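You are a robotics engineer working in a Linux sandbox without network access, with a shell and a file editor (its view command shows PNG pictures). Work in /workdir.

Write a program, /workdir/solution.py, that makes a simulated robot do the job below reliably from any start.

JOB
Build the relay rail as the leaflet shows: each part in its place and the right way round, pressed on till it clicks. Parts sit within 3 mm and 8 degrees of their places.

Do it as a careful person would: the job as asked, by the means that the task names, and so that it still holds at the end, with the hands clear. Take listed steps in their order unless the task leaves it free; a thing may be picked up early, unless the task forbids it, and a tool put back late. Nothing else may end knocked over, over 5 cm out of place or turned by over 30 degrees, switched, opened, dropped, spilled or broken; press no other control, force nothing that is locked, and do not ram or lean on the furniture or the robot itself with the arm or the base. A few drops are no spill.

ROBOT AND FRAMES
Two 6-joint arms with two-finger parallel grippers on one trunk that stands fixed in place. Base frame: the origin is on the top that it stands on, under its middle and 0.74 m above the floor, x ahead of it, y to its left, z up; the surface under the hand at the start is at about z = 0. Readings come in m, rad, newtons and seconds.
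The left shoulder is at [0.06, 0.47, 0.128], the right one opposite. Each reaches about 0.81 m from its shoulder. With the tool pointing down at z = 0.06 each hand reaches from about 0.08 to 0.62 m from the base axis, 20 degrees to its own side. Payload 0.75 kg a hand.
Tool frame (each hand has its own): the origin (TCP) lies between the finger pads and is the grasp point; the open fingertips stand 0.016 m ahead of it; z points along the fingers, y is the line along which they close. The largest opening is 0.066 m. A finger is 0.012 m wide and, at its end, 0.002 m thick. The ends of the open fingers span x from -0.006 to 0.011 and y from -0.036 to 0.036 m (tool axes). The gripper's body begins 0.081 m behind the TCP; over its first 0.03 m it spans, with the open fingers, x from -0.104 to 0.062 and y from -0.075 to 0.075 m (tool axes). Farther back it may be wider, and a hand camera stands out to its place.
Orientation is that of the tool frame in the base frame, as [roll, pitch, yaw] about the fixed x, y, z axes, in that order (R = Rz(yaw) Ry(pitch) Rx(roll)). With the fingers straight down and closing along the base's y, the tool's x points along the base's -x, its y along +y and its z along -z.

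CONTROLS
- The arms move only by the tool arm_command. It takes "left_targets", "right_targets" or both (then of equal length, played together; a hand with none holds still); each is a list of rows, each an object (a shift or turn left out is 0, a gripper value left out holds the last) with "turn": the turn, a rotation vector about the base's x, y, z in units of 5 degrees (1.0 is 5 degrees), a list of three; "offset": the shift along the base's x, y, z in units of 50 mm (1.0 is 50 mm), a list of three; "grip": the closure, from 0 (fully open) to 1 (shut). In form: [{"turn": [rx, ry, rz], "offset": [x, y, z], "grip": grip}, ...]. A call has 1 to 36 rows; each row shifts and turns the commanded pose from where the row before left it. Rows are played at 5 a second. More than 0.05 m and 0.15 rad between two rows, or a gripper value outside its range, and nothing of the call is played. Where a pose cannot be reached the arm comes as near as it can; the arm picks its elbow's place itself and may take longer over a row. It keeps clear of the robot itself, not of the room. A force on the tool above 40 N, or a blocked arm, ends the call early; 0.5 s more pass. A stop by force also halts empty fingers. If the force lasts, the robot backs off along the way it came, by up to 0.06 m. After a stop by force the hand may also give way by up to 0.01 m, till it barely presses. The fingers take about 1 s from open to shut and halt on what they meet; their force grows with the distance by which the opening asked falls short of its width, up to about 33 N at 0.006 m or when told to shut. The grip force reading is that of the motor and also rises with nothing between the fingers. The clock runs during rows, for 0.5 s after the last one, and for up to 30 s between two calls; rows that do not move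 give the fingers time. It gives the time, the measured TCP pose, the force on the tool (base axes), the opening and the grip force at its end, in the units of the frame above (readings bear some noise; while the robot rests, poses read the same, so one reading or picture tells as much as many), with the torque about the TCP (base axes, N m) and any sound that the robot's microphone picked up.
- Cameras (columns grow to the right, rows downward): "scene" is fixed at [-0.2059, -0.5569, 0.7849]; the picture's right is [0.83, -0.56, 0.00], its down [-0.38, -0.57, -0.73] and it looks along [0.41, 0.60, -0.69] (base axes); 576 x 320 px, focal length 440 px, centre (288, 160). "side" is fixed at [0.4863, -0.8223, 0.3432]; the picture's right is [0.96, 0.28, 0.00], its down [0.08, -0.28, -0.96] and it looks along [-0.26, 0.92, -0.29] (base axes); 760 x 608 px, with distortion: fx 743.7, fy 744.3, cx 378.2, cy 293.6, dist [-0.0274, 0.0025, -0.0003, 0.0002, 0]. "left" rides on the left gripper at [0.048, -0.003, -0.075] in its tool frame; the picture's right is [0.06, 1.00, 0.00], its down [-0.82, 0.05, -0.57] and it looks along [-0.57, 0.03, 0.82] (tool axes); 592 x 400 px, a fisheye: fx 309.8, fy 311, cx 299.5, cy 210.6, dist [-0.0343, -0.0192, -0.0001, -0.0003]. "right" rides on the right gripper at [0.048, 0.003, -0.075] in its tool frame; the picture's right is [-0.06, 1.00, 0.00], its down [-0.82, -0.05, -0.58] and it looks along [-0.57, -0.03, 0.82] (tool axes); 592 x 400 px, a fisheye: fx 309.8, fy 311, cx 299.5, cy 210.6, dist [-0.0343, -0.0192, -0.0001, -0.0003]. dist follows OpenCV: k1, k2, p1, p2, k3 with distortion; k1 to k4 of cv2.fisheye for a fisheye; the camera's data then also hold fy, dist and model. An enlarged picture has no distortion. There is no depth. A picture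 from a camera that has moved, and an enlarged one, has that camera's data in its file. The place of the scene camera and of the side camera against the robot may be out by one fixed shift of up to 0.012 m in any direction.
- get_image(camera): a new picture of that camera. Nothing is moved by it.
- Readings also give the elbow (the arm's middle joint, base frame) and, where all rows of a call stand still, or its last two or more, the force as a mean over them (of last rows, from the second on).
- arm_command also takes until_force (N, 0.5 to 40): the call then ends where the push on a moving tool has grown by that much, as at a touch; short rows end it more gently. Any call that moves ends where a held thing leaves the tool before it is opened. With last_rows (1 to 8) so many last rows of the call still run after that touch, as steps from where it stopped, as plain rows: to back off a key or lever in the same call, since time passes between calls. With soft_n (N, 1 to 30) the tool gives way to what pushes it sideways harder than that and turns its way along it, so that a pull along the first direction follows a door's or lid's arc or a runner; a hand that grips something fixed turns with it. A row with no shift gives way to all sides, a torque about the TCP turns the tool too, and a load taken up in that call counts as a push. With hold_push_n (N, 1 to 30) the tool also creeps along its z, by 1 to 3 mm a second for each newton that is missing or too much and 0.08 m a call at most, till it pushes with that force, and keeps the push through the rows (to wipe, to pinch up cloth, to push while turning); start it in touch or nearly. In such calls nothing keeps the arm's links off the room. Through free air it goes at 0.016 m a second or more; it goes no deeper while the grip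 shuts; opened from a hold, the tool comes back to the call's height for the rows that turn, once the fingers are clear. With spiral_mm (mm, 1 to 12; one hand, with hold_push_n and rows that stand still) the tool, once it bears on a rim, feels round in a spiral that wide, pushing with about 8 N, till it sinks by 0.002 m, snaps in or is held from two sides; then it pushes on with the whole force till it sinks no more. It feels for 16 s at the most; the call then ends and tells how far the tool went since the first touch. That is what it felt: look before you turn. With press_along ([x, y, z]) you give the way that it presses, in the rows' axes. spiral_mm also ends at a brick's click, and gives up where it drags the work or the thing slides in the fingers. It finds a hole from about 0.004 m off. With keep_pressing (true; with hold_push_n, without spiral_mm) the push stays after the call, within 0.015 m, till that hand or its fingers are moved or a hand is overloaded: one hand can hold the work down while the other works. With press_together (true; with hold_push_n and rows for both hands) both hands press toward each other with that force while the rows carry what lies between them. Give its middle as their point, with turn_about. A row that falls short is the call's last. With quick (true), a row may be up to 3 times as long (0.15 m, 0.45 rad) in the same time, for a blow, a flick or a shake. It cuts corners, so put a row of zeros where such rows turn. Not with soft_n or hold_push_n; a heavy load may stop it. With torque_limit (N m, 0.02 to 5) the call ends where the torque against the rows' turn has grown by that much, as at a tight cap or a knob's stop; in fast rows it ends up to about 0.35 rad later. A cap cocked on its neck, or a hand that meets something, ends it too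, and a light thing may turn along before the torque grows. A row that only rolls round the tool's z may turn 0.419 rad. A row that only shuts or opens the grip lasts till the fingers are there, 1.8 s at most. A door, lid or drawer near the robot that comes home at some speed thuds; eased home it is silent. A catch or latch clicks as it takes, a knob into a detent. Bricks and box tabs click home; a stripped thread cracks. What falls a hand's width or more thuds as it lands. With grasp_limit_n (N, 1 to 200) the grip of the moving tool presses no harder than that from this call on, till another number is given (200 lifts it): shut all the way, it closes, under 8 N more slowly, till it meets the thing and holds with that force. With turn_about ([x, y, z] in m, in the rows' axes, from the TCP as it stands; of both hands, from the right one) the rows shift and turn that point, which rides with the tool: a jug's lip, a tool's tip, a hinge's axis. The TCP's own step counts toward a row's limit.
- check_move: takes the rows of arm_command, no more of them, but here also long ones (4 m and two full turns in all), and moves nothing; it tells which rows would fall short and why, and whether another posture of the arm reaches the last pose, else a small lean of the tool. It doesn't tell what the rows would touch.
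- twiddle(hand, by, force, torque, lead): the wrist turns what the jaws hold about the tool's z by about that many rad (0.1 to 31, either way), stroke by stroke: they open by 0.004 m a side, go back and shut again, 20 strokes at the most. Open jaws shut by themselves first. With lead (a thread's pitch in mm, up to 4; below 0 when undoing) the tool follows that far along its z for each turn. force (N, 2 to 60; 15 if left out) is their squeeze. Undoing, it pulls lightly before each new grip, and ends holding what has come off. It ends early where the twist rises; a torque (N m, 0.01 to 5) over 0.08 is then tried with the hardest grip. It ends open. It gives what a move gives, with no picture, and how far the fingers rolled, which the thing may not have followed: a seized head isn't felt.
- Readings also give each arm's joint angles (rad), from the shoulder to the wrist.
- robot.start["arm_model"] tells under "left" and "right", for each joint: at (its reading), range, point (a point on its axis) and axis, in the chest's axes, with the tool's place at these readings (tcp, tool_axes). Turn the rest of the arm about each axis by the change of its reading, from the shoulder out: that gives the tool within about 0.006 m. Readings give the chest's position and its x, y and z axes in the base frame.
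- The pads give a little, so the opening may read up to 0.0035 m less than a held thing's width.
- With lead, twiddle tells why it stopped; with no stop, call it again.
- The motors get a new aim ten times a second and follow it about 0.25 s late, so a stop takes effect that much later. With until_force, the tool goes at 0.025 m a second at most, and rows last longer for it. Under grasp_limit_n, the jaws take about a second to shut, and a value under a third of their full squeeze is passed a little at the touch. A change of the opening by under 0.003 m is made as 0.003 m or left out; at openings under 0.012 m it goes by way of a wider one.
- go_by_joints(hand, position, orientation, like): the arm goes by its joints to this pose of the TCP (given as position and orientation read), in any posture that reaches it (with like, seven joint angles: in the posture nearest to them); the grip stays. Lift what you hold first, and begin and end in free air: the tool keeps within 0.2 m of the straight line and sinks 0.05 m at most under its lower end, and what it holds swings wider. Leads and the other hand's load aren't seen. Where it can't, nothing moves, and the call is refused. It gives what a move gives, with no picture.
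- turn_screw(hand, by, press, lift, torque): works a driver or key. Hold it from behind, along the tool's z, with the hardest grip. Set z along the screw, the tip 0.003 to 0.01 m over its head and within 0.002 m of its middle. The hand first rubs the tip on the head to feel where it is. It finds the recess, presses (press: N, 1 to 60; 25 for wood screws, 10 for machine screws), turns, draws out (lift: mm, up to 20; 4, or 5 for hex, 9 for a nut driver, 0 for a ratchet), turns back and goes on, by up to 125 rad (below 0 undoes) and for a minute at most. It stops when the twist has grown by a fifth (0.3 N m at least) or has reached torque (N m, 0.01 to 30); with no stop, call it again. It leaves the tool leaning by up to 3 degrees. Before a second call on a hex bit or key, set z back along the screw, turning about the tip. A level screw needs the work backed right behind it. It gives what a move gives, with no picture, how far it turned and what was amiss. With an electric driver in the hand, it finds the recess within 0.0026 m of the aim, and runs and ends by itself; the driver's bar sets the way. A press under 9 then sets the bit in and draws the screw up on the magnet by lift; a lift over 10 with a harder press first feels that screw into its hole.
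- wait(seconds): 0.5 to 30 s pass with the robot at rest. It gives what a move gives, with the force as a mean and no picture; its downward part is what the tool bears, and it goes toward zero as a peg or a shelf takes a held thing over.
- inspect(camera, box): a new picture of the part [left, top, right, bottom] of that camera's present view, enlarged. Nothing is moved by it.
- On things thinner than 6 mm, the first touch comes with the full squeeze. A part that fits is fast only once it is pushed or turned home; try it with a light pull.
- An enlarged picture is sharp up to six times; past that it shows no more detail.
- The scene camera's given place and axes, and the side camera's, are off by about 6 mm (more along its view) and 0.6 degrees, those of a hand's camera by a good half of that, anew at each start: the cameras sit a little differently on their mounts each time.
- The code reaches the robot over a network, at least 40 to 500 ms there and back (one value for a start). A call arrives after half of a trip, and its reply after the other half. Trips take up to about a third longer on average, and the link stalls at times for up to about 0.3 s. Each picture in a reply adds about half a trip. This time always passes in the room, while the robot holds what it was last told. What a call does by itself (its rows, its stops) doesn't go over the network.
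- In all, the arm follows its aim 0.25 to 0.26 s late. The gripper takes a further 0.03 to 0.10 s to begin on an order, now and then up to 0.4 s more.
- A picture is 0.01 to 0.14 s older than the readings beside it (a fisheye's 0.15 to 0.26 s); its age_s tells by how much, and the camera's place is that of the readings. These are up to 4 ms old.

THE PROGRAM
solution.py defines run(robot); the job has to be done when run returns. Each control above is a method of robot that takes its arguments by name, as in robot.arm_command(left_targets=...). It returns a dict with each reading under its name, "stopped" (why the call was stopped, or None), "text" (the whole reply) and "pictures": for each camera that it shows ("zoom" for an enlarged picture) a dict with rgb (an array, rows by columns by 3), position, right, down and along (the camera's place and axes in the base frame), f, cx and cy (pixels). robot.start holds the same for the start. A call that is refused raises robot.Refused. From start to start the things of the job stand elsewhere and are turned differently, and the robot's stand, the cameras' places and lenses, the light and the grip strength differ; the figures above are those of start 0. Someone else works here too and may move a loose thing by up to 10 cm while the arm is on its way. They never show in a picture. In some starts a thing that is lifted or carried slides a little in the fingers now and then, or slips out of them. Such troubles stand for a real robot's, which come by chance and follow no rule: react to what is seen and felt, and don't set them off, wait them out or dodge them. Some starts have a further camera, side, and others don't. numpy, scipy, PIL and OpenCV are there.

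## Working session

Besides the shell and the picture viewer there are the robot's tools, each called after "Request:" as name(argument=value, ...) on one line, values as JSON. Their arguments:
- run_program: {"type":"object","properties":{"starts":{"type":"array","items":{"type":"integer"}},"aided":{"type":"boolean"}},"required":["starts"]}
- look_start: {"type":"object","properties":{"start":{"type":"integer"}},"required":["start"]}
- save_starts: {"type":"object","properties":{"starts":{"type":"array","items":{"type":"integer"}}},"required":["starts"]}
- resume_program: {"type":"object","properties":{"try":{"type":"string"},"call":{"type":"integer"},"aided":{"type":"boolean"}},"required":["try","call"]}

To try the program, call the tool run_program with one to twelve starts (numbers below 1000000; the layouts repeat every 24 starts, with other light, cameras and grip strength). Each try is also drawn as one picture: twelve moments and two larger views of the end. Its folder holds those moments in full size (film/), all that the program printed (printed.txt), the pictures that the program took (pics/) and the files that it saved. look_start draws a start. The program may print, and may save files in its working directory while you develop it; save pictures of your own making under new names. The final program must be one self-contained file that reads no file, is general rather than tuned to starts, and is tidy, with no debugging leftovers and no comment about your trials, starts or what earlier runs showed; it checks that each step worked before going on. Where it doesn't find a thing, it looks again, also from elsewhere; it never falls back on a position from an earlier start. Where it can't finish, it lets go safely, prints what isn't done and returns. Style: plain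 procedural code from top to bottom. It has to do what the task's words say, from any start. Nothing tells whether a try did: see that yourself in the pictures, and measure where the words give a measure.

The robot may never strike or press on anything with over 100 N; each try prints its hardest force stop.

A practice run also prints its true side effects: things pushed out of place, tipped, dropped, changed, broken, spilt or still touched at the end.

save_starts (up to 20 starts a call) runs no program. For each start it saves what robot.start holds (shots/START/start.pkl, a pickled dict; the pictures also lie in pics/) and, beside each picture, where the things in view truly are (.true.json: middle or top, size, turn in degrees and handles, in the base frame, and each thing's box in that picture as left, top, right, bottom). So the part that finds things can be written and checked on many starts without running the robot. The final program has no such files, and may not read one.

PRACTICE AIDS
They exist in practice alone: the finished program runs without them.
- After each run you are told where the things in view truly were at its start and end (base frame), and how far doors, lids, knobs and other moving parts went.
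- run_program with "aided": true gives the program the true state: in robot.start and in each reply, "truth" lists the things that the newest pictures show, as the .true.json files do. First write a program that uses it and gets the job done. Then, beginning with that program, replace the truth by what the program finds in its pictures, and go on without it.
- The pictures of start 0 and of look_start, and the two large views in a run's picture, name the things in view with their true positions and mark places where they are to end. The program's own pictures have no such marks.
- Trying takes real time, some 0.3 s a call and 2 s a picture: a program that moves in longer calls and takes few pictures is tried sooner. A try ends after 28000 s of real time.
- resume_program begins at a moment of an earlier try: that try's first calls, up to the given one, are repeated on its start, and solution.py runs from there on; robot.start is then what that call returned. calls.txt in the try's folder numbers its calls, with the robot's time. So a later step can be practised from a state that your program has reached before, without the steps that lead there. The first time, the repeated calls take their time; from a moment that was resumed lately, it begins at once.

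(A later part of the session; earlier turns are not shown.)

```bash
cd /workdir && wc -l src/*.py dev/*.py && ls runs | tail -20
```

```text
   120 src/a_geometry.py
   234 src/b_shapes.py
   173 src/c_vision.py
    92 src/d_arm.py
   148 src/e_room.py
   193 src/f_motion.py
   226 src/g_look.py
   316 src/h_find.py
   172 src/i_plan.py
   265 src/j_handle.py
   100 src/k_main.py
    49 dev/base0.py
     7 dev/build.py
    14 dev/ed.py
    58 dev/lib.py
    98 dev/mock.py
    49 dev/rec.py
     6 dev/sheet.py
    36 dev/sum.py
  2356 total
013_start15
013_start19
013_start22
013_start28
013_start31
014_start0
015_start0
016_start0
017_start0
018_start0
019_start0
020_start24
020_start29
020_start43
021_start24
021_start26
021_start29
021_start43
022_start24
023_start24
```

```bash
cd /workdir && cat src/a_geometry.py src/d_arm.py src/e_room.py
```

```text
"""Builds the relay rail: finds each part with the hand cameras, stands it up, and presses it into its place.

Lengths are in mm, angles in rad, and poses are 4 x 4 matrices. A part's own frame has x along the rail,
y toward the back of the plate and z up.
"""
import itertools
import re

import cv2
import numpy as np
from scipy.linalg import block_diag
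from scipy.optimize import least_squares
from scipy.spatial import ConvexHull

cv2.setNumThreads(1)
DEG, UP = np.pi / 180, np.array([0, 0, 1.0])


# ---------------------------------------------------------------- geometry

def unit(v):
    return v / (np.linalg.norm(v, axis=-1, keepdims=True) + 1e-12)


def dot(a, b):
    return np.einsum("...i,...i->...", a, b)


def cross(a, b):
    return a[..., [1, 2, 0]] * b[..., [2, 0, 1]] - a[..., [2, 0, 1]] * b[..., [1, 2, 0]]


def shift(x, y, z):
    pose = np.eye(4)
    pose[:3, 3] = x, y, z
    return pose


def turn(x, y, z):
    pose = np.eye(4)
    pose[:3, :3] = cv2.Rodrigues(np.array([x, y, z], float))[0]
    return pose


def rotation_vector(rotation):
    axis = np.array([rotation[2, 1] - rotation[1, 2], rotation[0, 2] - rotation[2, 0], rotation[1, 0] - rotation[0, 1]])
    sine, cosine = np.linalg.norm(axis) / 2, (np.trace(rotation) - 1) / 2
    if cosine < -0.999:
        return cv2.Rodrigues(np.ascontiguousarray(rotation))[0].ravel()
    return unit(axis) * np.arctan2(sine, cosine)


def inverse(pose):
    return np.linalg.inv(pose)


def carry(pose, points):
    return np.asarray(points, float) @ pose[:3, :3].T + pose[:3, 3]


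def nudged(pose, step):
    """The pose shifted by step[:3] and turned about its own origin by step[3:], both in the outer axes."""
    out = turn(*step[3:]) @ pose
    out[:3, 3] = pose[:3, 3] + step[:3]
    return out


def difference(pose, base):
    """The step that takes base to pose."""
    return np.r_[pose[:3, 3] - base[:3, 3], rotation_vector(pose[:3, :3] @ base[:3, :3].T)]


def apart(pose, base):
    step = difference(pose, base)
    return np.linalg.norm(step[:3]), np.linalg.norm(step[3:])


def to_segment(points, start, end):
    share = np.clip(dot(points - start, end - start) / dot(end - start, end - start), 0, 1)
    return np.linalg.norm(points - start - share[..., None] * (end - start), axis=-1)


def span(size):
    return (-size / 2, size / 2) if np.isscalar(size) else size


def box(x, y, z):
    """Corners of a box; each side is a width about zero or a pair of limits."""
    return np.array(list(itertools.product(span(x), span(y), span(z))), float)


def planes_of(corners):
    planes = ConvexHull(corners).equations
    return planes[np.unique(np.round(planes, 4) + 0.0, axis=0, return_index=True)[1]]


def stack_planes(groups):
    """Convex solids as one array [solid, plane, 4]; short lists are filled up with repeats."""
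    most = max(len(group) for group in groups)
    return np.array([group[np.arange(most) % len(group)] for group in groups])


def outside_by(solids, points):
    """How far each point lies outside each convex solid, by the solid's planes."""
    count, most = solids.shape[:2]
    flat = solids.reshape(-1, 4)
    return (flat[:, :3] @ points.T + flat[:, 3:]).reshape(count, most, -1).max(1).T


def hidden(solids, points, eye, slack=0.25):
    """Which points have one of the convex solids between them and the eye."""
    count, most = solids.shape[:2]
    flat = solids.reshape(-1, 4)
    here = (flat[:, :3] @ points.T + flat[:, 3:] + slack).astype(np.float32)
    there = (flat[:, :3] @ eye + flat[:, 3] + slack).astype(np.float32)[:, None]
    fall = here - there + np.float32(1e-6)
    share = here / fall
    enter = np.where(fall > 0, share, 0).reshape(count, most, -1).max(1)
    leave = np.where(fall < 0, share, 1).reshape(count, most, -1).min(1)
    return (np.maximum(enter, 0) < np.minimum(leave, 1)).any(0)


# ---------------------------------------------------------------- arms

UPPER_ARM, FOREARM, HAND = np.array([59.55, 0, 300]), 300.0, 199.75
LOWEST = np.array([-2.9, -1.2, 0.45, -2.6, 0.33, -2.93])
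HIGHEST = np.array([2.9, 1.12, 2.85, 2.6, 2.08, 2.93])
NEVER = 1e5
SIGNS = {"left": np.array([-1, 1, 1, -1, 1, -1.0]), "right": np.ones(6)}


def spins(axis, angles):
    """Rotation matrices about one of the coordinate axes."""
    out = np.zeros(np.shape(angles) + (3, 3))
    i, j = (axis + 1) % 3, (axis + 2) % 3
    out[..., axis, axis] = 1
    out[..., i, i] = out[..., j, j] = np.cos(angles)
    out[..., j, i], out[..., i, j] = np.sin(angles), -np.sin(angles)
    return out


def links(joints):
    """The elbow, the wrist, the tool's pose and the joints' axes, as seen from the shoulder."""
    frame, frames, axes = np.eye(3), [], []
    for number, axis in enumerate((2, 1, 1, 2, 1, 2)):
        frame = frame @ spins(axis, joints[..., number])
        frames.append(frame)
        axes.append(frame[..., axis])
    elbow = frames[1] @ UPPER_ARM
    wrist = elbow + FOREARM * axes[3]
    tool = np.tile(np.eye(4), joints.shape[:-1] + (1, 1))
    tool[..., :3, :3], tool[..., :3, 3] = frame, wrist + HAND * axes[5]
    return elbow, wrist, tool, np.stack(axes, -2)


def jacobian(joints):
    elbow, wrist, tool, axes = links(joints)
    pivots = np.array([0 * elbow, 0 * elbow, elbow, wrist, wrist, wrist])
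    return np.vstack([cross(axes, tool[:3, 3] - pivots).T, axes.T])


def shoulder_joints(wrist):
    """The first three joints that bring the wrist to a place."""
    upper, lean = np.linalg.norm(UPPER_ARM), np.arctan2(UPPER_ARM[0], UPPER_ARM[2])
    bend = np.arccos(np.clip((dot(wrist, wrist) - upper ** 2 - FOREARM ** 2) / (2 * upper * FOREARM), -1, 1))
    slant = np.arctan2(np.hypot(wrist[..., 0], wrist[..., 1]), wrist[..., 2])
    lift = slant - np.arctan2(FOREARM * np.sin(bend), upper + FOREARM * np.cos(bend)) - lean
    return np.stack([np.arctan2(wrist[..., 1], wrist[..., 0]), lift, bend + lean], -1)


def tool_at(arm, joints):
    """Where the tool truly is at these joint readings."""
    return arm["shoulder"] @ links(joints + arm["offsets"])[2]


def tool_of(arm):
    return tool_at(arm, arm["joints"])


def joints_for(arm, tools):
    """The joint readings that truly bring the tool to these poses."""
    tools = inverse(arm["shoulder"]) @ tools
    first = shoulder_joints(tools[..., :3, 3] - HAND * tools[..., :3, 2])
    forearm = spins(2, first[..., 0]) @ spins(1, first[..., 1] + first[..., 2])
    hand = np.swapaxes(forearm, -1, -2) @ tools[..., :3, :3]
    last = [np.arctan2(hand[..., 1, 2], hand[..., 0, 2]), np.arccos(np.clip(hand[..., 2, 2], -1, 1)),
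            np.arctan2(hand[..., 2, 1], -hand[..., 2, 0])]
    return np.concatenate([first, np.stack(last, -1)], -1) - arm["offsets"]


def within_reach(joints):
    return ((joints > LOWEST) & (joints < HIGHEST)).all(-1)


def strain(joints):
    """What a posture costs for being near a joint's limit, or stretched at the elbow or the wrist."""
    spare = np.minimum((joints - LOWEST) / [0.2, 0.2, 0.35, 0.3, 0.45, 0.25], (HIGHEST - joints) / [0.2, 0.1, 0.2, 0.3, 0.15, 0.25])
    return 12 * (np.clip(1 - spare, 0, 1) ** 2).sum(-1) + NEVER * (spare.min(-1) < 0.1)


def take_readings(arm, reply):
    """Notes a reply's readings; the pose is read more finely than the joints, so it sharpens them."""
    name = arm["name"]
    roll, pitch, yaw = reply[name + "_orientation"]
    read = shift(*(np.array(reply[name + "_position"]) * 1000 - arm["origin"]))
    read[:3, :3] = spins(2, yaw) @ spins(1, pitch) @ spins(0, roll)
    joints = np.array(reply[name + "_joint angles"])[[0, 1, 3, 4, 5, 6]] * SIGNS[name]
    weights = np.repeat([1 / 0.11, 1 / 0.0007], 3)
    rows = np.vstack([jacobian(joints) * weights[:, None], np.eye(6) / 0.0007])
    misses = np.r_[difference(read, links(joints)[2]) * weights, np.zeros(6)]
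    arm["joints"] = joints + np.linalg.lstsq(rows, misses, rcond=None)[0]
    arm["opening"] = reply[name + "_opening"] * 1000


# ---------------------------------------------------------------- the room and the hand in it

FINGER = np.array([[16, -1.7, 8.7, 0.2, 2], [11, -5.5, 10.5, 0.6, 4], [0, -8.5, 12.5, 1.5, 7.5], [-37, -22, 20.5, 4.4, 24],
                   [-51, -27.5, 29, 5.5, 26.5]])
PAD = np.array([(x, 0, z) for x in (-1, 3.5, 8) for z in (15.5, 13, 10)])
PINCH = PAD.mean(0)
HOUSINGS = [box(56, 150, (-105, -75)), box((-40, 20), 44, (-140, -105)), box((-118, -60), 44, (-143, -97)),
            box((35, 62), 40, (-92, -66))]


def finger_ring(z):
    """Points round a finger's section; a row of FINGER is z, the limits in x, and the inner and outer face."""
    back, front, inner, outer = (np.interp(-z, -FINGER[:, 0], FINGER[:, k]) for k in range(1, 5))
    return [(x, y, z) for x in np.linspace(back, front, 3 if z > 3 else 4) for y in (inner, outer)]


def hand_balls():
    """The fingers and the rest of the hand as balls: centre, radius, and the way in which opening moves them."""
    balls = []
    for z, side in itertools.product((16, 12, 8, 4, 0, -5, -11, -18, -26, -35, -44, -51), (-1, 1)):
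        balls += [(x, side * y, z, max(0, 4 - z) * 0.06, side) for x, y, z in finger_ring(z)]
    balls += [(x, side * 14, -63, 15, side) for x in (-10, 10) for side in (-1, 1)]
    for corners in HOUSINGS:
        ranges = [np.linspace(low + 11, high - 11, 2 + int(high - low - 23) // 20) for low, high in corners[[0, -1]].T]
        balls += [(*centre, 19, 0) for centre in itertools.product(*ranges)]
    return np.array(balls + [(0, 0, z, 48, 0) for z in (-150, -175, -200)], float)


HAND_BALLS = hand_balls()


def finger_hulls(opening):
    finger = np.array([point for z in FINGER[:, 0] for point in finger_ring(z)]) + [0, opening / 2, 0]
    pieces = [finger[finger[:, 2] >= -37], finger[finger[:, 2] <= -37], box(40, (opening / 2 + 3, opening / 2 + 26), (-79, -51))]
    return [piece * [1, side, 1] for piece in pieces for side in (-1, 1)]


def obstacle(solids, corners):
    return {"solids": solids, "corners": corners, "low": corners.min(0), "high": corners.max(0)}


def block(corners):
    return obstacle(planes_of(corners)[None], corners)


def body(shape, pose):
    return obstacle(placed(shape["solids"], pose), carry(pose, shape["corners"]))


def lying(cell, but=None):
    """The parts whose place is known, apart from those in a hand."""
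    held = [arm["part"] for arm in cell["arms"]] + [but]
    return [part for part in cell["parts"] if part["pose"] is not None and not any(part is other for other in held)]


def mounted(cell):
    return [part for part in cell["parts"] if part["done"]]


def middle_of(part):
    return carry(part["pose"], part["shape"]["middle"])


def radius_of(part):
    return np.linalg.norm(part["shape"]["size"]) / 2


def lose(part, last_seen):
    log("LOST", part["name"], last_seen)  # DEV
    part.update(pose=None, done=False, sought=False, last_seen=np.r_[last_seen[:2], 15])


def bodies(cell, but=None):
    return [body(part["shape"], part["pose"]) for part in lying(cell, but)]


def fixtures_round(arms):
    """The plate and holder, the leaflets, the walls, the next kit on the bench, and the robot's feet and trunk."""
    feet = [arm["shoulder"][:3, 3] * [1, 1, 0] for arm in arms]
    trunk = (feet[0] + feet[1]) / 2 - [0, arms[0]["origin"][0], 0]
    leaflet = np.vstack([box(424, (200, 400), (-1, 2)), box(424, (345, 400), (270, 272))])
    shapes = [leaflet, leaflet + [772, 0, 0], box((-900, -596), 2000, (-1, 900)), box(3000, (440, 900), (-1, 900)),
              box((420, 1100), (-66, 172), (-1, 30)), box((570, 1100), (110, 172), (-1, 140)), drum(53, -1, 40) + trunk,
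              drum(42, -1, 95) + trunk, np.vstack([drum(28, 80, 81), drum(28, 900, 901) - [0, 200, 0]]) + trunk]
    shapes += [drum(radius, -1, height) + foot for foot in feet for radius, height in ((102, 14), (70, 80), (60, 150))]
    return [body(PLATE, np.eye(4)), body(HOLDER, np.eye(4))] + [block(corners) for corners in shapes]


def partner(cell, arm):
    return next(other for other in cell["arms"] if other is not arm)


def room_for(cell, arm):
    """All that is in an arm's way, with room for the other arm to sink."""
    other = partner(cell, arm)
    elbow, wrist = (carry(other["shoulder"], point) for point in links(other["joints"] + other["offsets"])[:2])
    hand = carry(tool_of(other), np.vstack(HOUSINGS + finger_hulls(66) + [box(80, 80, (-240, -150))]) * [1.1, 1.1, 1])
    cube = box(100, 100, (-90, 50))
    shapes = [(hand, hand - 40 * UP), (cube + other["shoulder"][:3, 3], cube + elbow), (cube + elbow, cube + wrist)]
    return [block(np.vstack(ends)) for ends in shapes] + cell["fixtures"] + bodies(cell)


def gaps(obstacles, points, radii=0.0, enough=12.0):
    """The least gap between each set of balls and the obstacles or the table, up to what is enough."""
    radii = np.broadcast_to(radii, points.shape[:-1]).ravel()
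    flat = points.reshape(-1, 3)
    least = np.minimum(flat[:, 2] - radii, enough)
    x, y, z = np.ascontiguousarray(flat.T)
    reach = radii + enough
    low, high = flat.min(0) - reach.max(), flat.max(0) + reach.max()
    for item in obstacles:
        if (item["low"] < high).all() and (item["high"] > low).all():
            near = np.flatnonzero((z - reach < item["high"][2]) & (x + reach > item["low"][0]) & (x - reach < item["high"][0]))
            near = near[(y[near] + reach[near] > item["low"][1]) & (y[near] - reach[near] < item["high"][1])]
            if len(near):
                least[near] = np.minimum(least[near], outside_by(item["solids"], flat[near]).min(1) - radii[near])
    return least.reshape(points.shape[:-1]).min(-1)


def spread(poses, points):
    """The points carried by each of many poses."""
    return points @ np.swapaxes(poses[..., :3, :3], -1, -2) + poses[..., None, :3, 3]


def hand_gaps(obstacles, tools, opening, enough=12.0):
    balls = HAND_BALLS[:, :3] + np.asarray(opening)[..., None, None] / 2 * HAND_BALLS[:, 4:] * [0, 1, 0]
    return gaps(obstacles, spread(tools, balls), HAND_BALLS[:, 3], enough)


def body_gaps(arm, joints):
    """About how far the hand is from where the controller halts it, short of the arm's foot, the upper arm or the trunk."""
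    elbow, wrist, _, axes = links(joints)
    cuff, palm = (wrist + length * axes[..., 5, :] for length in (32, 135))
    trunk = np.array([[31, 0, -16], [-123, 0, 324]]) - arm["origin"]
    limits = [np.linalg.norm(palm + 102 * UP, axis=-1) - 176, to_segment(palm, 0 * elbow, elbow) - 115]
    limits += [to_segment(point, *trunk) - 110 for point in (cuff, palm)]
    limits += [np.linalg.norm((joints - other) * [30, 90, 135, 60, 90, 22], axis=-1) - 12 for other in arm["refused"][-60:]]
    return np.min(limits, 0)


def arm_gaps(obstacles, arm, joints):
    elbow, wrist, _, axes = links(joints + arm["offsets"])
    heel = 0.96 * elbow - 0.19 * cross(axes[..., 1, :], elbow)
    points = [heel + side * axes[..., 1, :] for side in (-28, 28)] + [elbow + (wrist - elbow) * share for share in (0, 0.2, 0.4, 0.6, 0.8)]
    gap = gaps(obstacles, carry(arm["shoulder"], np.stack(points, -2)), np.array([32, 32, 58, 50, 45, 45, 45]))
    return np.minimum(gap, np.interp(body_gaps(arm, joints), [-60, -8, 20], [-60, 5, 12]))
```

```bash
cd /workdir && cat src/f_motion.py src/g_look.py
```

```text
# ---------------------------------------------------------------- moving

PLAY, PLAY_BY_SAG = np.array([2.7, 1.6, 4.6, 1.8, 2.8, 2.5]) / 1000, np.array([0, 0.61, 0.24, 0.13, 0, 0])
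STIFFNESS = np.array([90, 310, 330, 75, 95, 13]) * 1000
DROOP = np.array([0, 25, 18.2, 91, 44, 0]) / 1e6


def sag(joints):
    """How far the joints give under the arm's own weight."""
    elbow, wrist, tool, axes = links(joints)
    tip = tool[..., :3, 3]
    levers = [tip, wrist + (elbow + tip) / 2, wrist + tip / 2 - 1.5 * elbow] + [(tip - wrist) / 2] * 3
    return -cross(axes, np.stack(levers, -2))[..., 2] * DROOP


def listen(cell, arm, reply):
    """Counts the parts that are heard to click in or come off."""
    heard = reply.get("heard", "")
    cell["clicks"] += heard.count("snap") - heard.count("pop")
    if "pop" in heard:
        cell["suspect"] = carry(tool_of(arm), PINCH)
    return reply


def command(cell, arm, rows):
    """Plays rows and notes the readings and sounds. Returns whether all of them were played; a stop upsets both arms' aims."""
    reply = listen(cell, arm, cell["robot"].arm_command(**{arm["name"] + "_targets": rows}))
    played = not (reply["stopped"] or "out of reach" in reply["text"])
    for each in cell["arms"]:
        take_readings(each, reply)
        if each["part"] and each["opening"] < 2.5:
            lose(each["part"], tool_of(each)[:3, 3])
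            each["part"] = None
        if not played:
            each.update(aim=links(each["joints"] - sag(each["joints"]))[2], goal=each["joints"], in_step=False)
    return played


def allowed(cell, arm, rows, path):
    """Asks the controller about rows that come near the robot itself, and remembers the postures that it refuses."""
    if body_gaps(arm, path).min() > 45:
        return True
    short = re.search(r"fall short: row ([\d, ]+)", cell["robot"].check_move(**{arm["name"] + "_targets": rows})["text"])
    if short:
        numbers = short[1].split(",")
        arm["refused"] += [path[min(int(number), len(path)) - 1] for number in (numbers[0], numbers[-1])]
        log("REFUSED", arm["name"], arm["refused"][-2:], body_gaps(dict(arm, refused=[]), np.array(arm["refused"][-2:])))  # DEV
    return not short or body_gaps(arm, path[-1]) > body_gaps(arm, path[0]) + 10 and int(numbers[-1]) < 3


def closure(opening):
    return float(np.clip(1 - opening / 66, 0, 1))


def grip(cell, arm, opening):
    command(cell, arm, [{"grip": closure(opening)}])


def drive(cell, arm, path, opening=None, rest=1, force=0.0):
    """Follows a joint path, aiming beyond it by the joints' friction and sag, and by what bears down with force (N)."""
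    path = np.vstack([arm["goal"], path])
    ways, sags = np.clip(np.diff(path, axis=0) / 0.0004, -1, 1), sag(path)
    joints, load = path[-1] + arm["offsets"], np.array([0, 0, -force])
    torques = jacobian(joints).T @ np.r_[load, cross(links(joints)[2][:3, :3] @ PINCH, load)]
    aims = path + np.vstack([ways[:1], ways]) * (PLAY + PLAY_BY_SAG * np.abs(sags)) - sags + arm["trim"] + torques / STIFFNESS
    for some in np.array_split(np.arange(len(path)), len(path) // 31 + 1):
        aim, rows = arm["aim"], []
        for pose in links(aims[some])[2]:
            step = difference(pose, aim)
            step = np.round(step / max(1, np.linalg.norm(step[:3]) / 49.5, np.linalg.norm(step[3:]) / 0.148), 6)
            rows.append({"offset": (step[:3] / 50).tolist(), "turn": (step[3:] / (5 * DEG)).tolist()})
            aim = nudged(aim, step)
        if opening is not None:
            rows[0]["grip"] = closure(opening)
        if not allowed(cell, arm, rows, path[some]):
            return False
        arm.update(aim=aim, goal=path[some[-1]])
        if not command(cell, arm, rows + [{"offset": [0, 0, 0]}] * rest):
            return False
    return True


def get_in_step(cell, arm):
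    """Rises a little by the joints, after which the commanded pose is known again."""
    aim = shift(0, 0, 15) @ links(arm["joints"])[2]
    angles = [np.arctan2(aim[2, 1], aim[2, 2]), -np.arcsin(aim[2, 0]), np.arctan2(aim[1, 0], aim[0, 0])]
    try:
        reply = cell["robot"].go_by_joints(hand=arm["name"], position=((aim[:3, 3] + arm["origin"]) / 1000).tolist(),
                                           orientation=np.array(angles).tolist(),
                                           like=np.insert(arm["joints"] * SIGNS[arm["name"]], 2, 0).tolist())
        take_readings(arm, listen(cell, arm, reply))
        arm.update(aim=aim, goal=arm["joints"], trim=np.zeros(6), in_step=not reply["stopped"])
    except cell["robot"].Refused:
        log("go_by_joints refused", __import__("sys").exc_info()[1])  # DEV
        arm["goal"] = arm["joints"]


def paced(arm, path, pace):
    """Thins a dense joint path to rows of at most pace mm that ease in and out."""
    steps = np.diff(tool_at(arm, path), axis=0)
    efforts = [np.linalg.norm(steps[:, :3, 3], axis=1) / pace, np.linalg.norm(steps[:, :3, :3], axis=(1, 2)) / 0.175,
               np.abs(np.diff(path, axis=0)).max(1) / 0.2]
    effort = np.r_[0, np.cumsum(np.max(efforts, 0) + 1e-9)]
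    order = np.arange(int(effort[-1] + 2.6) if effort[-1] > 0.5 else 1)
    shares = np.minimum(1, 0.3 + 0.4 * np.minimum(order, order[::-1]))
    marks = np.cumsum(shares) / shares.sum() * effort[-1]
    return np.column_stack([np.interp(marks, effort, column) for column in path.T])


def straight(arm, start, end):
    """The joints along a straight move of the tool."""
    step = difference(end, start)
    return joints_for(arm, np.array([nudged(start, step * share) for share in np.linspace(0, 1, 9)]))


def glide(cell, arm, tool, pace=12, **options):
    return drive(cell, arm, paced(arm, straight(arm, tool_at(arm, arm["goal"]), tool), pace), **options)


def steer(cell, arm, tool, offsets, tolerance, tries=4):
    """Goes to a pose by way of these offsets from it, mending the aim till the readings show the fingertips there.

    Returns False where the hand is held up on its way.
    """
    stages = [shift(*offset) @ tool for offset in offsets] + [tool] * tries
    for number, stage in enumerate(stages):
        arm["goal"] = arm["joints"]
        if not glide(cell, arm, stage, 10):
            return False
        miss = carry(tool_of(arm), PINCH) - carry(stage, PINCH)
        log("steer", number, miss.round(1))  # DEV
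        if np.linalg.norm(miss) > (4 if number else 7):
            return False
        arm["trim"] = arm["trim"] + 0.8 / (1 + 0.6 * number) * (arm["goal"] - arm["joints"])
        if stage is tool and np.linalg.norm(miss / tolerance) < 1 + 0.12 * (number - len(offsets)):
            break
    return True


def rise(cell, arm, height):
    arm["goal"] = arm["joints"]
    return glide(cell, arm, shift(0, 0, height) @ tool_of(arm), rest=2)


def swing(arm, start, end, lift, bow):
    """A joint path on which the wrist goes straight, but for an arch upward and a bow of its place and its joints."""
    shares = np.linspace(0, 1, 41)[:, None]
    progress = np.interp(shares, [0, 0.12, 0.88, 1], [0, 0.02, 0.98, 1]) if lift else shares
    path = start + (end - start) * progress + arm["offsets"]
    wrists = links(path[[0, -1]])[1]
    wrists = wrists[0] + (wrists[1] - wrists[0]) * progress + np.sin(np.pi * progress) * bow[:3]
    wrists[:, 2:] += lift * np.sin(np.pi / 2 * np.minimum(1, 5 * np.minimum(shares, 1 - shares)))
    return np.hstack([shoulder_joints(wrists), path[:, 3:] + np.sin(np.pi * progress) * bow[3:]]) - arm["offsets"]


def route(cell, arm, start, end):
    """The lowest free path between two postures, for the arm and what it holds; after the plain ones, chance ones are tried."""
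    obstacles, best, best_gap = room_for(cell, arm), None, -np.inf
    outward = (links((start + end) / 2)[1] - links(np.array([start, end]))[1].mean(0)) * [1, 1, 0]
    plain = [(lift, np.r_[bow, 0, 0, 0]) for lift in (0, 25, 55, 100) for bow in ([0, 0, 0], outward, [90, 0, 0], [-70, 0, 0])]
    chance = zip(cell["dice"].uniform(20, 130, 70), cell["dice"].normal(size=(70, 6)) * [80, 80, 30, 0.3, 0.25, 0.7])
    for lift, bow in plain + list(chance):
        path = swing(arm, start, end, lift, bow)
        if (path < np.minimum(LOWEST, start) - 0.04).any() or (path > np.maximum(HIGHEST, start) + 0.04).any():
            continue
        tools = tool_at(arm, path)
        gap = np.minimum(hand_gaps(obstacles, tools, arm["opening"]), arm_gaps(obstacles, arm, path))
        if arm["part"]:
            gap = np.minimum(gap, gaps(obstacles, spread(tools @ arm["hold"], arm["part"]["shape"]["edge"][::5])))
        spare = (gap - np.minimum(12, np.minimum(gap[0] + np.arange(41), gap[-1] + np.arange(41)[::-1]))).min()
        if spare > best_gap + 1:
            best, best_gap = path, spare
        if best_gap > -2:
            break
    return best if best_gap > -9 else None


def travel(cell, arm, joints, **options):
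    """Goes to a posture through free air, and rises and tries again where the arm is stopped."""
    part = arm["part"]
    for _ in range(3):
        if not arm["in_step"]:
            get_in_step(cell, arm)
        arm["trim"] = arm["trim"] * np.exp(-2 * np.abs(joints - arm["goal"]).max())
        path = route(cell, arm, arm["goal"], joints)
        if path is None or arm["part"] is not part or body_gaps(arm, joints) < -10:
            log("no route", arm["name"], arm["goal"], joints)  # DEV
            return False
        if drive(cell, arm, paced(arm, path, 38), **options):
            return arm["part"] is part
    return False


# ---------------------------------------------------------------- looking

SIGHT = unit(np.array([-0.26, 0, 1.0]))
UNSEEN = block(box(2000, 2000, (0, 58)))  # stands in for the parts till they are found


def picture_pose(picture):
    left, _, right = np.linalg.svd(np.array([picture["right"], picture["down"], picture["along"]]).T)
    pose = shift(*(np.array(picture["position"]) * 1000))
    pose[:3, :3] = left @ right
    return pose


def snap(cell, arm, target, radius):
    """An enlarged picture from the arm's camera, of what lies within radius of the target."""
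    tool = tool_at(arm, arm["joints"])
    pose, lens = tool @ arm["mount"], arm["lens"]
    local = carry(inverse(pose), target)
    middle = unit(local[:2]) * np.arctan2(np.linalg.norm(local[:2]), local[2]) * lens["f"] + [lens["cx"], lens["cy"]]
    half = np.clip(np.arctan2(radius, np.linalg.norm(local)) * lens["f"], 50, 170)
    middle = np.clip(middle, half, np.array(lens["rgb"].shape[1::-1]) - half)
    frame = [int(value) for value in np.r_[middle - half, middle + half]]
    picture = listen(cell, arm, cell["robot"].inspect(camera=arm["name"], box=frame))["pictures"]["zoom"]
    view = {"rgb": picture["rgb"], "pose": pose, "focal": picture["f"], "centre": np.array([picture["cx"], picture["cy"]]) - 0.5,
            "joints": arm["joints"], "slack": 0.6, "leeway": 1.0}
    blocked = np.zeros(view["rgb"].shape[:2], np.uint8)
    for hull in finger_hulls(arm["opening"]):
        grown = (hull[:, None] + box(*[arm["blur"]] * 3)).reshape(-1, 3)
        corners = np.clip(pixels_of(view, carry(tool, grown)), -2e4, 2e4).astype(np.int32)
        cv2.fillConvexPoly(blocked, cv2.convexHull(corners), 1)
    view["blocked"] = blocked
    view["table"] = table_colour(arm, view)
    return view


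def close_up(view):
    """A view made ready for fitting a part that is known to be there, so that its colours count for less."""
    return dict(toned(view), leeway=2.2)


def table_colour(arm, view):
    """The colour that the table top has in a picture, which takes out the camera's cast and exposure."""
    height, width = view["blocked"].shape
    pixels = np.array(list(itertools.product(range(6, width, 14), range(6, height, 14))))
    rays, eye = rays_of(view, pixels), view["pose"][:3, 3]
    x, y, _ = (eye - rays * eye[2] / np.minimum(rays[:, 2:], -0.01)).T
    colours = view["rgb"][pixels[:, 1], pixels[:, 0]] + 1.0
    free = view["blocked"][pixels[:, 1], pixels[:, 0]] == 0
    if len(arm["casts"]) < 8:
        bare = free & (y > -200) & (y < 100) & ((np.abs(x) > 160) | (np.abs(y) > 70))
        greenest = colours[bare if bare.sum() > 60 else free]
        greenest = np.median(greenest[np.argsort(greenest[:, 0] / greenest[:, 1])[:len(greenest) * 4 // 5]], 0)
        arm["casts"].append(greenest / greenest[1])
    cast = np.median(arm["casts"], 0)
    redness, blueness = np.log(colours / colours[:, 1:2] / cast).T[::2]
    table = free & (np.abs(redness) < 0.035) & (np.abs(blueness) < 0.09) & (colours[:, 1] > 45)
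    plate = free & (np.abs(redness - 0.1) < 0.06) & (np.abs(x) < 150) & (np.abs(np.abs(y) - 38) < 20) & (colours[:, 1] > 45)
    levels = np.r_[colours[table, 1], colours[plate, 1] / 1.33, [140] * 5]
    return cast * np.percentile(levels, 55)


def viewpoints(cell, arm, target, distance, leans=(0, 0.3, 0.6)):
    """Free postures in which the arm's camera looks at the target, with the way that it looks in each."""
    leanings = [turn(lean * np.cos(way), lean * np.sin(way), 0) for lean in leans for way in np.arange(8 if lean else 1) * np.pi / 4]
    upright = turn(0, np.pi + np.arcsin(-SIGHT[0]), 0)
    tools = (np.array(leanings)[:, None] @ np.array([turn(0, 0, k * np.pi / 6) @ upright for k in range(12)])).reshape(-1, 4, 4)
    ways = tools[:, :3, :3] @ SIGHT
    tools[:, :3, 3] = target - distance * ways - tools[:, :3, :3] @ arm["mount"][:3, 3]
    joints = joints_for(arm, tools)
    keep = np.flatnonzero(within_reach(joints))
    if len(keep):
        obstacles = room_for(cell, arm)
        free = hand_gaps(obstacles, tools[keep], 66, 14 + arm["blur"] * 4) > 13 + arm["blur"] * 4
        keep = keep[free & (arm_gaps(obstacles, arm, joints[keep]) > 8)]
    return joints[keep], ways[keep]


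def park(cell, arm):
    side = np.sign(arm["origin"][1])
    joints = np.array([-0.15 * side, -0.35, 1.9, 0, 1.55, 0])
    if np.abs(arm["goal"] - joints).max() < 0.05 or travel(cell, arm, joints, rest=0):
        return True
    return rise(cell, arm, 50) and travel(cell, arm, joints, rest=0)


def look_round(cell, arm, point, distance, radii, count, facing=None):
    """Views of a point from several sides, one for each radius; one side is to show what faces the given way."""
    park(cell, partner(cell, arm))
    (joints, ways), views, alike = viewpoints(cell, arm, point, distance, (0, 0.35, 0.7)), [], 0.0
    if not len(joints):
        return views
    costs, screens = 0.1 * strain(joints) + 0.3 * cell["dice"].random(len(joints)), screens_near(cell, point)
    if count == 1:
        costs += 2 * np.linalg.norm(ways[:, :2], axis=1)
    elif screens is not None and (others := outside_by(screens, point[None])[0] > 12).any():
        costs += [3 * hidden(screens[others], point + box(24, 24, 6), point - distance * way).mean() for way in ways]
    for _ in range(count + 2):
        showing = 0 if facing is None or views else np.minimum(-ways @ facing, 0.55)
        best = (costs + 0.5 * np.abs(joints - arm["goal"]).max(1) + 6 * alike - 4 * showing).argmin()
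        costs[best] += 9
        if len(views) < count * len(radii) and travel(cell, arm, joints[best], opening=66, rest=2):
            alike = np.maximum(alike, ways @ ways[best] - 0.72)
            views += [snap(cell, arm, point, radius) for radius in radii]
    return views


def nearer_arm(cell, point):
    return cell["arms"][int(point[0] > 0)]


def look_at(cell, point, *options):
    """Looks round a point with the nearer arm, or else with the other."""
    arm = nearer_arm(cell, point)
    return look_round(cell, arm, point, *options) or look_round(cell, partner(cell, arm), point, *options)


def plate_template():
    """The plate from above as tones, 2 mm a pixel."""
    image = np.zeros((140, 320, 3), np.float32)
    image[10:130, 9:311], image[53:87, 21:299], image[11:18, 30:290] = (0.15, 0, 0.2), (0.2, -0.05, 0.35), (0.45, -1, 0.05)
    for x in range(35, 286, 25):
        image[68:73, x - 7:x + 8] = 0.15, 0, -0.6
    return cv2.GaussianBlur(cv2.resize(image, None, fx=0.5, fy=0.5, interpolation=cv2.INTER_AREA), (0, 0), 1.2)


def search_plate(view, turns):
    """Where the plate roughly is in a view whose own place is in doubt."""
    x, y = np.meshgrid(np.arange(-150, 150) * 2.0 + 1, np.arange(-105, 105) * 2.0 + 1)
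    grid, template, found = np.stack([x, y, x * 0 + PLATE_TOP], -1), plate_template(), []
    for angle in turns:
        pixels = pixels_of(view, carry(turn(0, 0, angle), grid))
        image = np.maximum(tones_of(sample(view, pixels, 2)) * in_sight(view, pixels)[..., None], [-9, -9, -0.5]).astype(np.float32)
        _, score, _, (column, row) = cv2.minMaxLoc(cv2.matchTemplate(image, template, cv2.TM_CCORR))
        found.append((score, turn(0, 0, angle) @ shift(2 * column - 140, 2 * row - 140, 0)))
    return max(found, key=lambda item: item[0])[1]


def sight_plate(view, doubt):
    """The plate's pose in a view, with its score and weight."""
    guess = search_plate(view, np.arange(-24, 25, 3) * DEG * min(1, doubt / 40)) if doubt > 8 else np.eye(4)
    best = fit_pose(PLATE, fit_pose(PLATE, guess, [view], min(doubt, 9))[0], [view], 3)
    for slip in (0, -25, 25, -12, 12, -50, 50) * 2:
        if best[1] < 0.64:
            again = fit_pose(PLATE, fit_pose(PLATE, best[0] @ shift(slip, 0, 0), [view], 9)[0], [view], 3)
            best = max(best, again, key=lambda item: item[1])
    return best


def set_errors(arm, errors):
    arm["shoulder"] = shift(*errors[:3]) @ arm["nominal"][0]
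    arm["offsets"], arm["mount"] = errors[3:9], nudged(arm["nominal"][1], errors[9:])


def solve_errors(arm):
    """Finds the shoulder's place, the joints' offsets and the camera's mount from the sightings of the plate."""
    spreads = np.r_[50, 50, 0.5, [0.06] * 6, [3] * 3, [0.005] * 3]

    def misses(scaled):
        set_errors(arm, scaled * spreads)
        cameras = tool_at(arm, np.array([item[0] for item in arm["sightings"]])) @ arm["mount"]
        each = np.array([weight @ difference(camera, seen) for camera, (_, seen, weight) in zip(cameras, arm["sightings"])])
        return np.r_[(each / (1 + dot(each, each)[:, None] / 30) ** 0.25).ravel(), scaled]

    result = least_squares(misses, arm["errors"], method="lm")
    arm["errors"] = result.x
    return np.linalg.norm(misses(result.x)[:-15].reshape(-1, 6), axis=1)


def add_sighting(arm, view, doubt):
    pose, score, certainty = sight_plate(dict(toned(view), slack=0.001), doubt)
    log("sighting", score, dd(pose, np.eye(4)))  # DEV
    if score < 0.5:
        return False
    lever = np.eye(6)
    lever[:3, 3:] = np.cross(np.eye(3), view["pose"][:3, 3] - carry(pose, PLATE["middle"])).T
    lever = np.kron(np.eye(2), pose[:3, :3].T) @ lever
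    spread_of = lever @ inverse(certainty) @ lever.T * 4 + np.diag([0.15 ** 2] * 3 + [0.0006 ** 2] * 3)
    arm["sightings"].append((view["joints"], inverse(pose) @ view["pose"], np.linalg.cholesky(inverse(spread_of)).T))
    return True


def calibrate(cell, arm):
    """Looks at the plate in postures as unlike as can be, to learn where the hand truly is at given readings."""
    side, tried, sightings = -np.sign(arm["origin"][1]), [], arm["sightings"]
    for number in range(30):
        target = np.array([side * (30, 100, 60, -50, 110)[number % 5], 0, PLATE_TOP])
        distance = 290 if len(sightings) < 2 else (230, 270, 195)[number % 3]
        leans = (0.05, 0.25) if len(sightings) < 2 else (0.2, 0.45) if len(sightings) < 5 else (0.2, 0.5, 0.8)
        joints, ways = viewpoints(cell, arm, target, distance, leans)
        if len(joints):
            novelty = np.min([np.linalg.norm((joints - other) * [2, 2, 2, 1, 2, 0.6], axis=1) for other in tried] or [0], 0)
            worth = novelty * min(1, len(sightings) / 4) - 0.06 * strain(joints) - 9 * ways[:, 2] * (not tried)
            tried.append(joints[worth.argmax()])
            doubt = [60, 25, 15, 10, 10, 6][min(5, len(sightings))]
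            if travel(cell, arm, tried[-1], rest=2) and add_sighting(arm, snap(cell, arm, target, distance * 0.55), doubt):
                solve_errors(arm)
                cell["fixtures"] = fixtures_round(cell["arms"]) + [UNSEEN]
                arm["blur"] = max(2.0, 8.0 - len(sightings))
        if len(sightings) == 14:
            break
    while len(sightings) > 5 and (misses := solve_errors(arm)).max() > 4.2:
        del sightings[misses.argmax()]
    log("calibrated", len(tried), solve_errors(arm), arm["shoulder"][:3, 3], arm["offsets"] / DEG)  # DEV
    return len(sightings) >= 7


def make_arm(robot, name):
    """An arm as its readings give it, in a frame where the plate is taken to lie squarely ahead of the robot."""
    start = robot.start
    origin = (np.array(start["arm_model"][name]["point"][1]) + np.round(start["chest position"], 3)) * 1000
    arm = {"name": name, "origin": origin, "lens": start["pictures"][name], "errors": np.zeros(15), "sightings": [], "casts": [],
           "refused": [], "trim": np.zeros(6), "part": None, "hold": None, "blur": 7.0}
    take_readings(arm, start)
    mount = inverse(shift(*origin) @ links(arm["joints"])[2]) @ picture_pose(arm["lens"])
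    arm["nominal"] = (turn(0, 0, np.pi / 2) @ shift(*(origin - [270, 0, 0])), mount)
    set_errors(arm, np.zeros(15))
    arm.update(aim=links(arm["joints"])[2], goal=arm["joints"], in_step=False)
    return arm


def make_cell(robot):
    arms = [make_arm(robot, name) for name in ("left", "right")]
    return {"robot": robot, "arms": arms, "parts": parts_list(), "fixtures": fixtures_round(arms) + [UNSEEN], "clicks": 0,
            "suspect": np.zeros(3), "mistakes": [], "dice": np.random.default_rng(0)}
```

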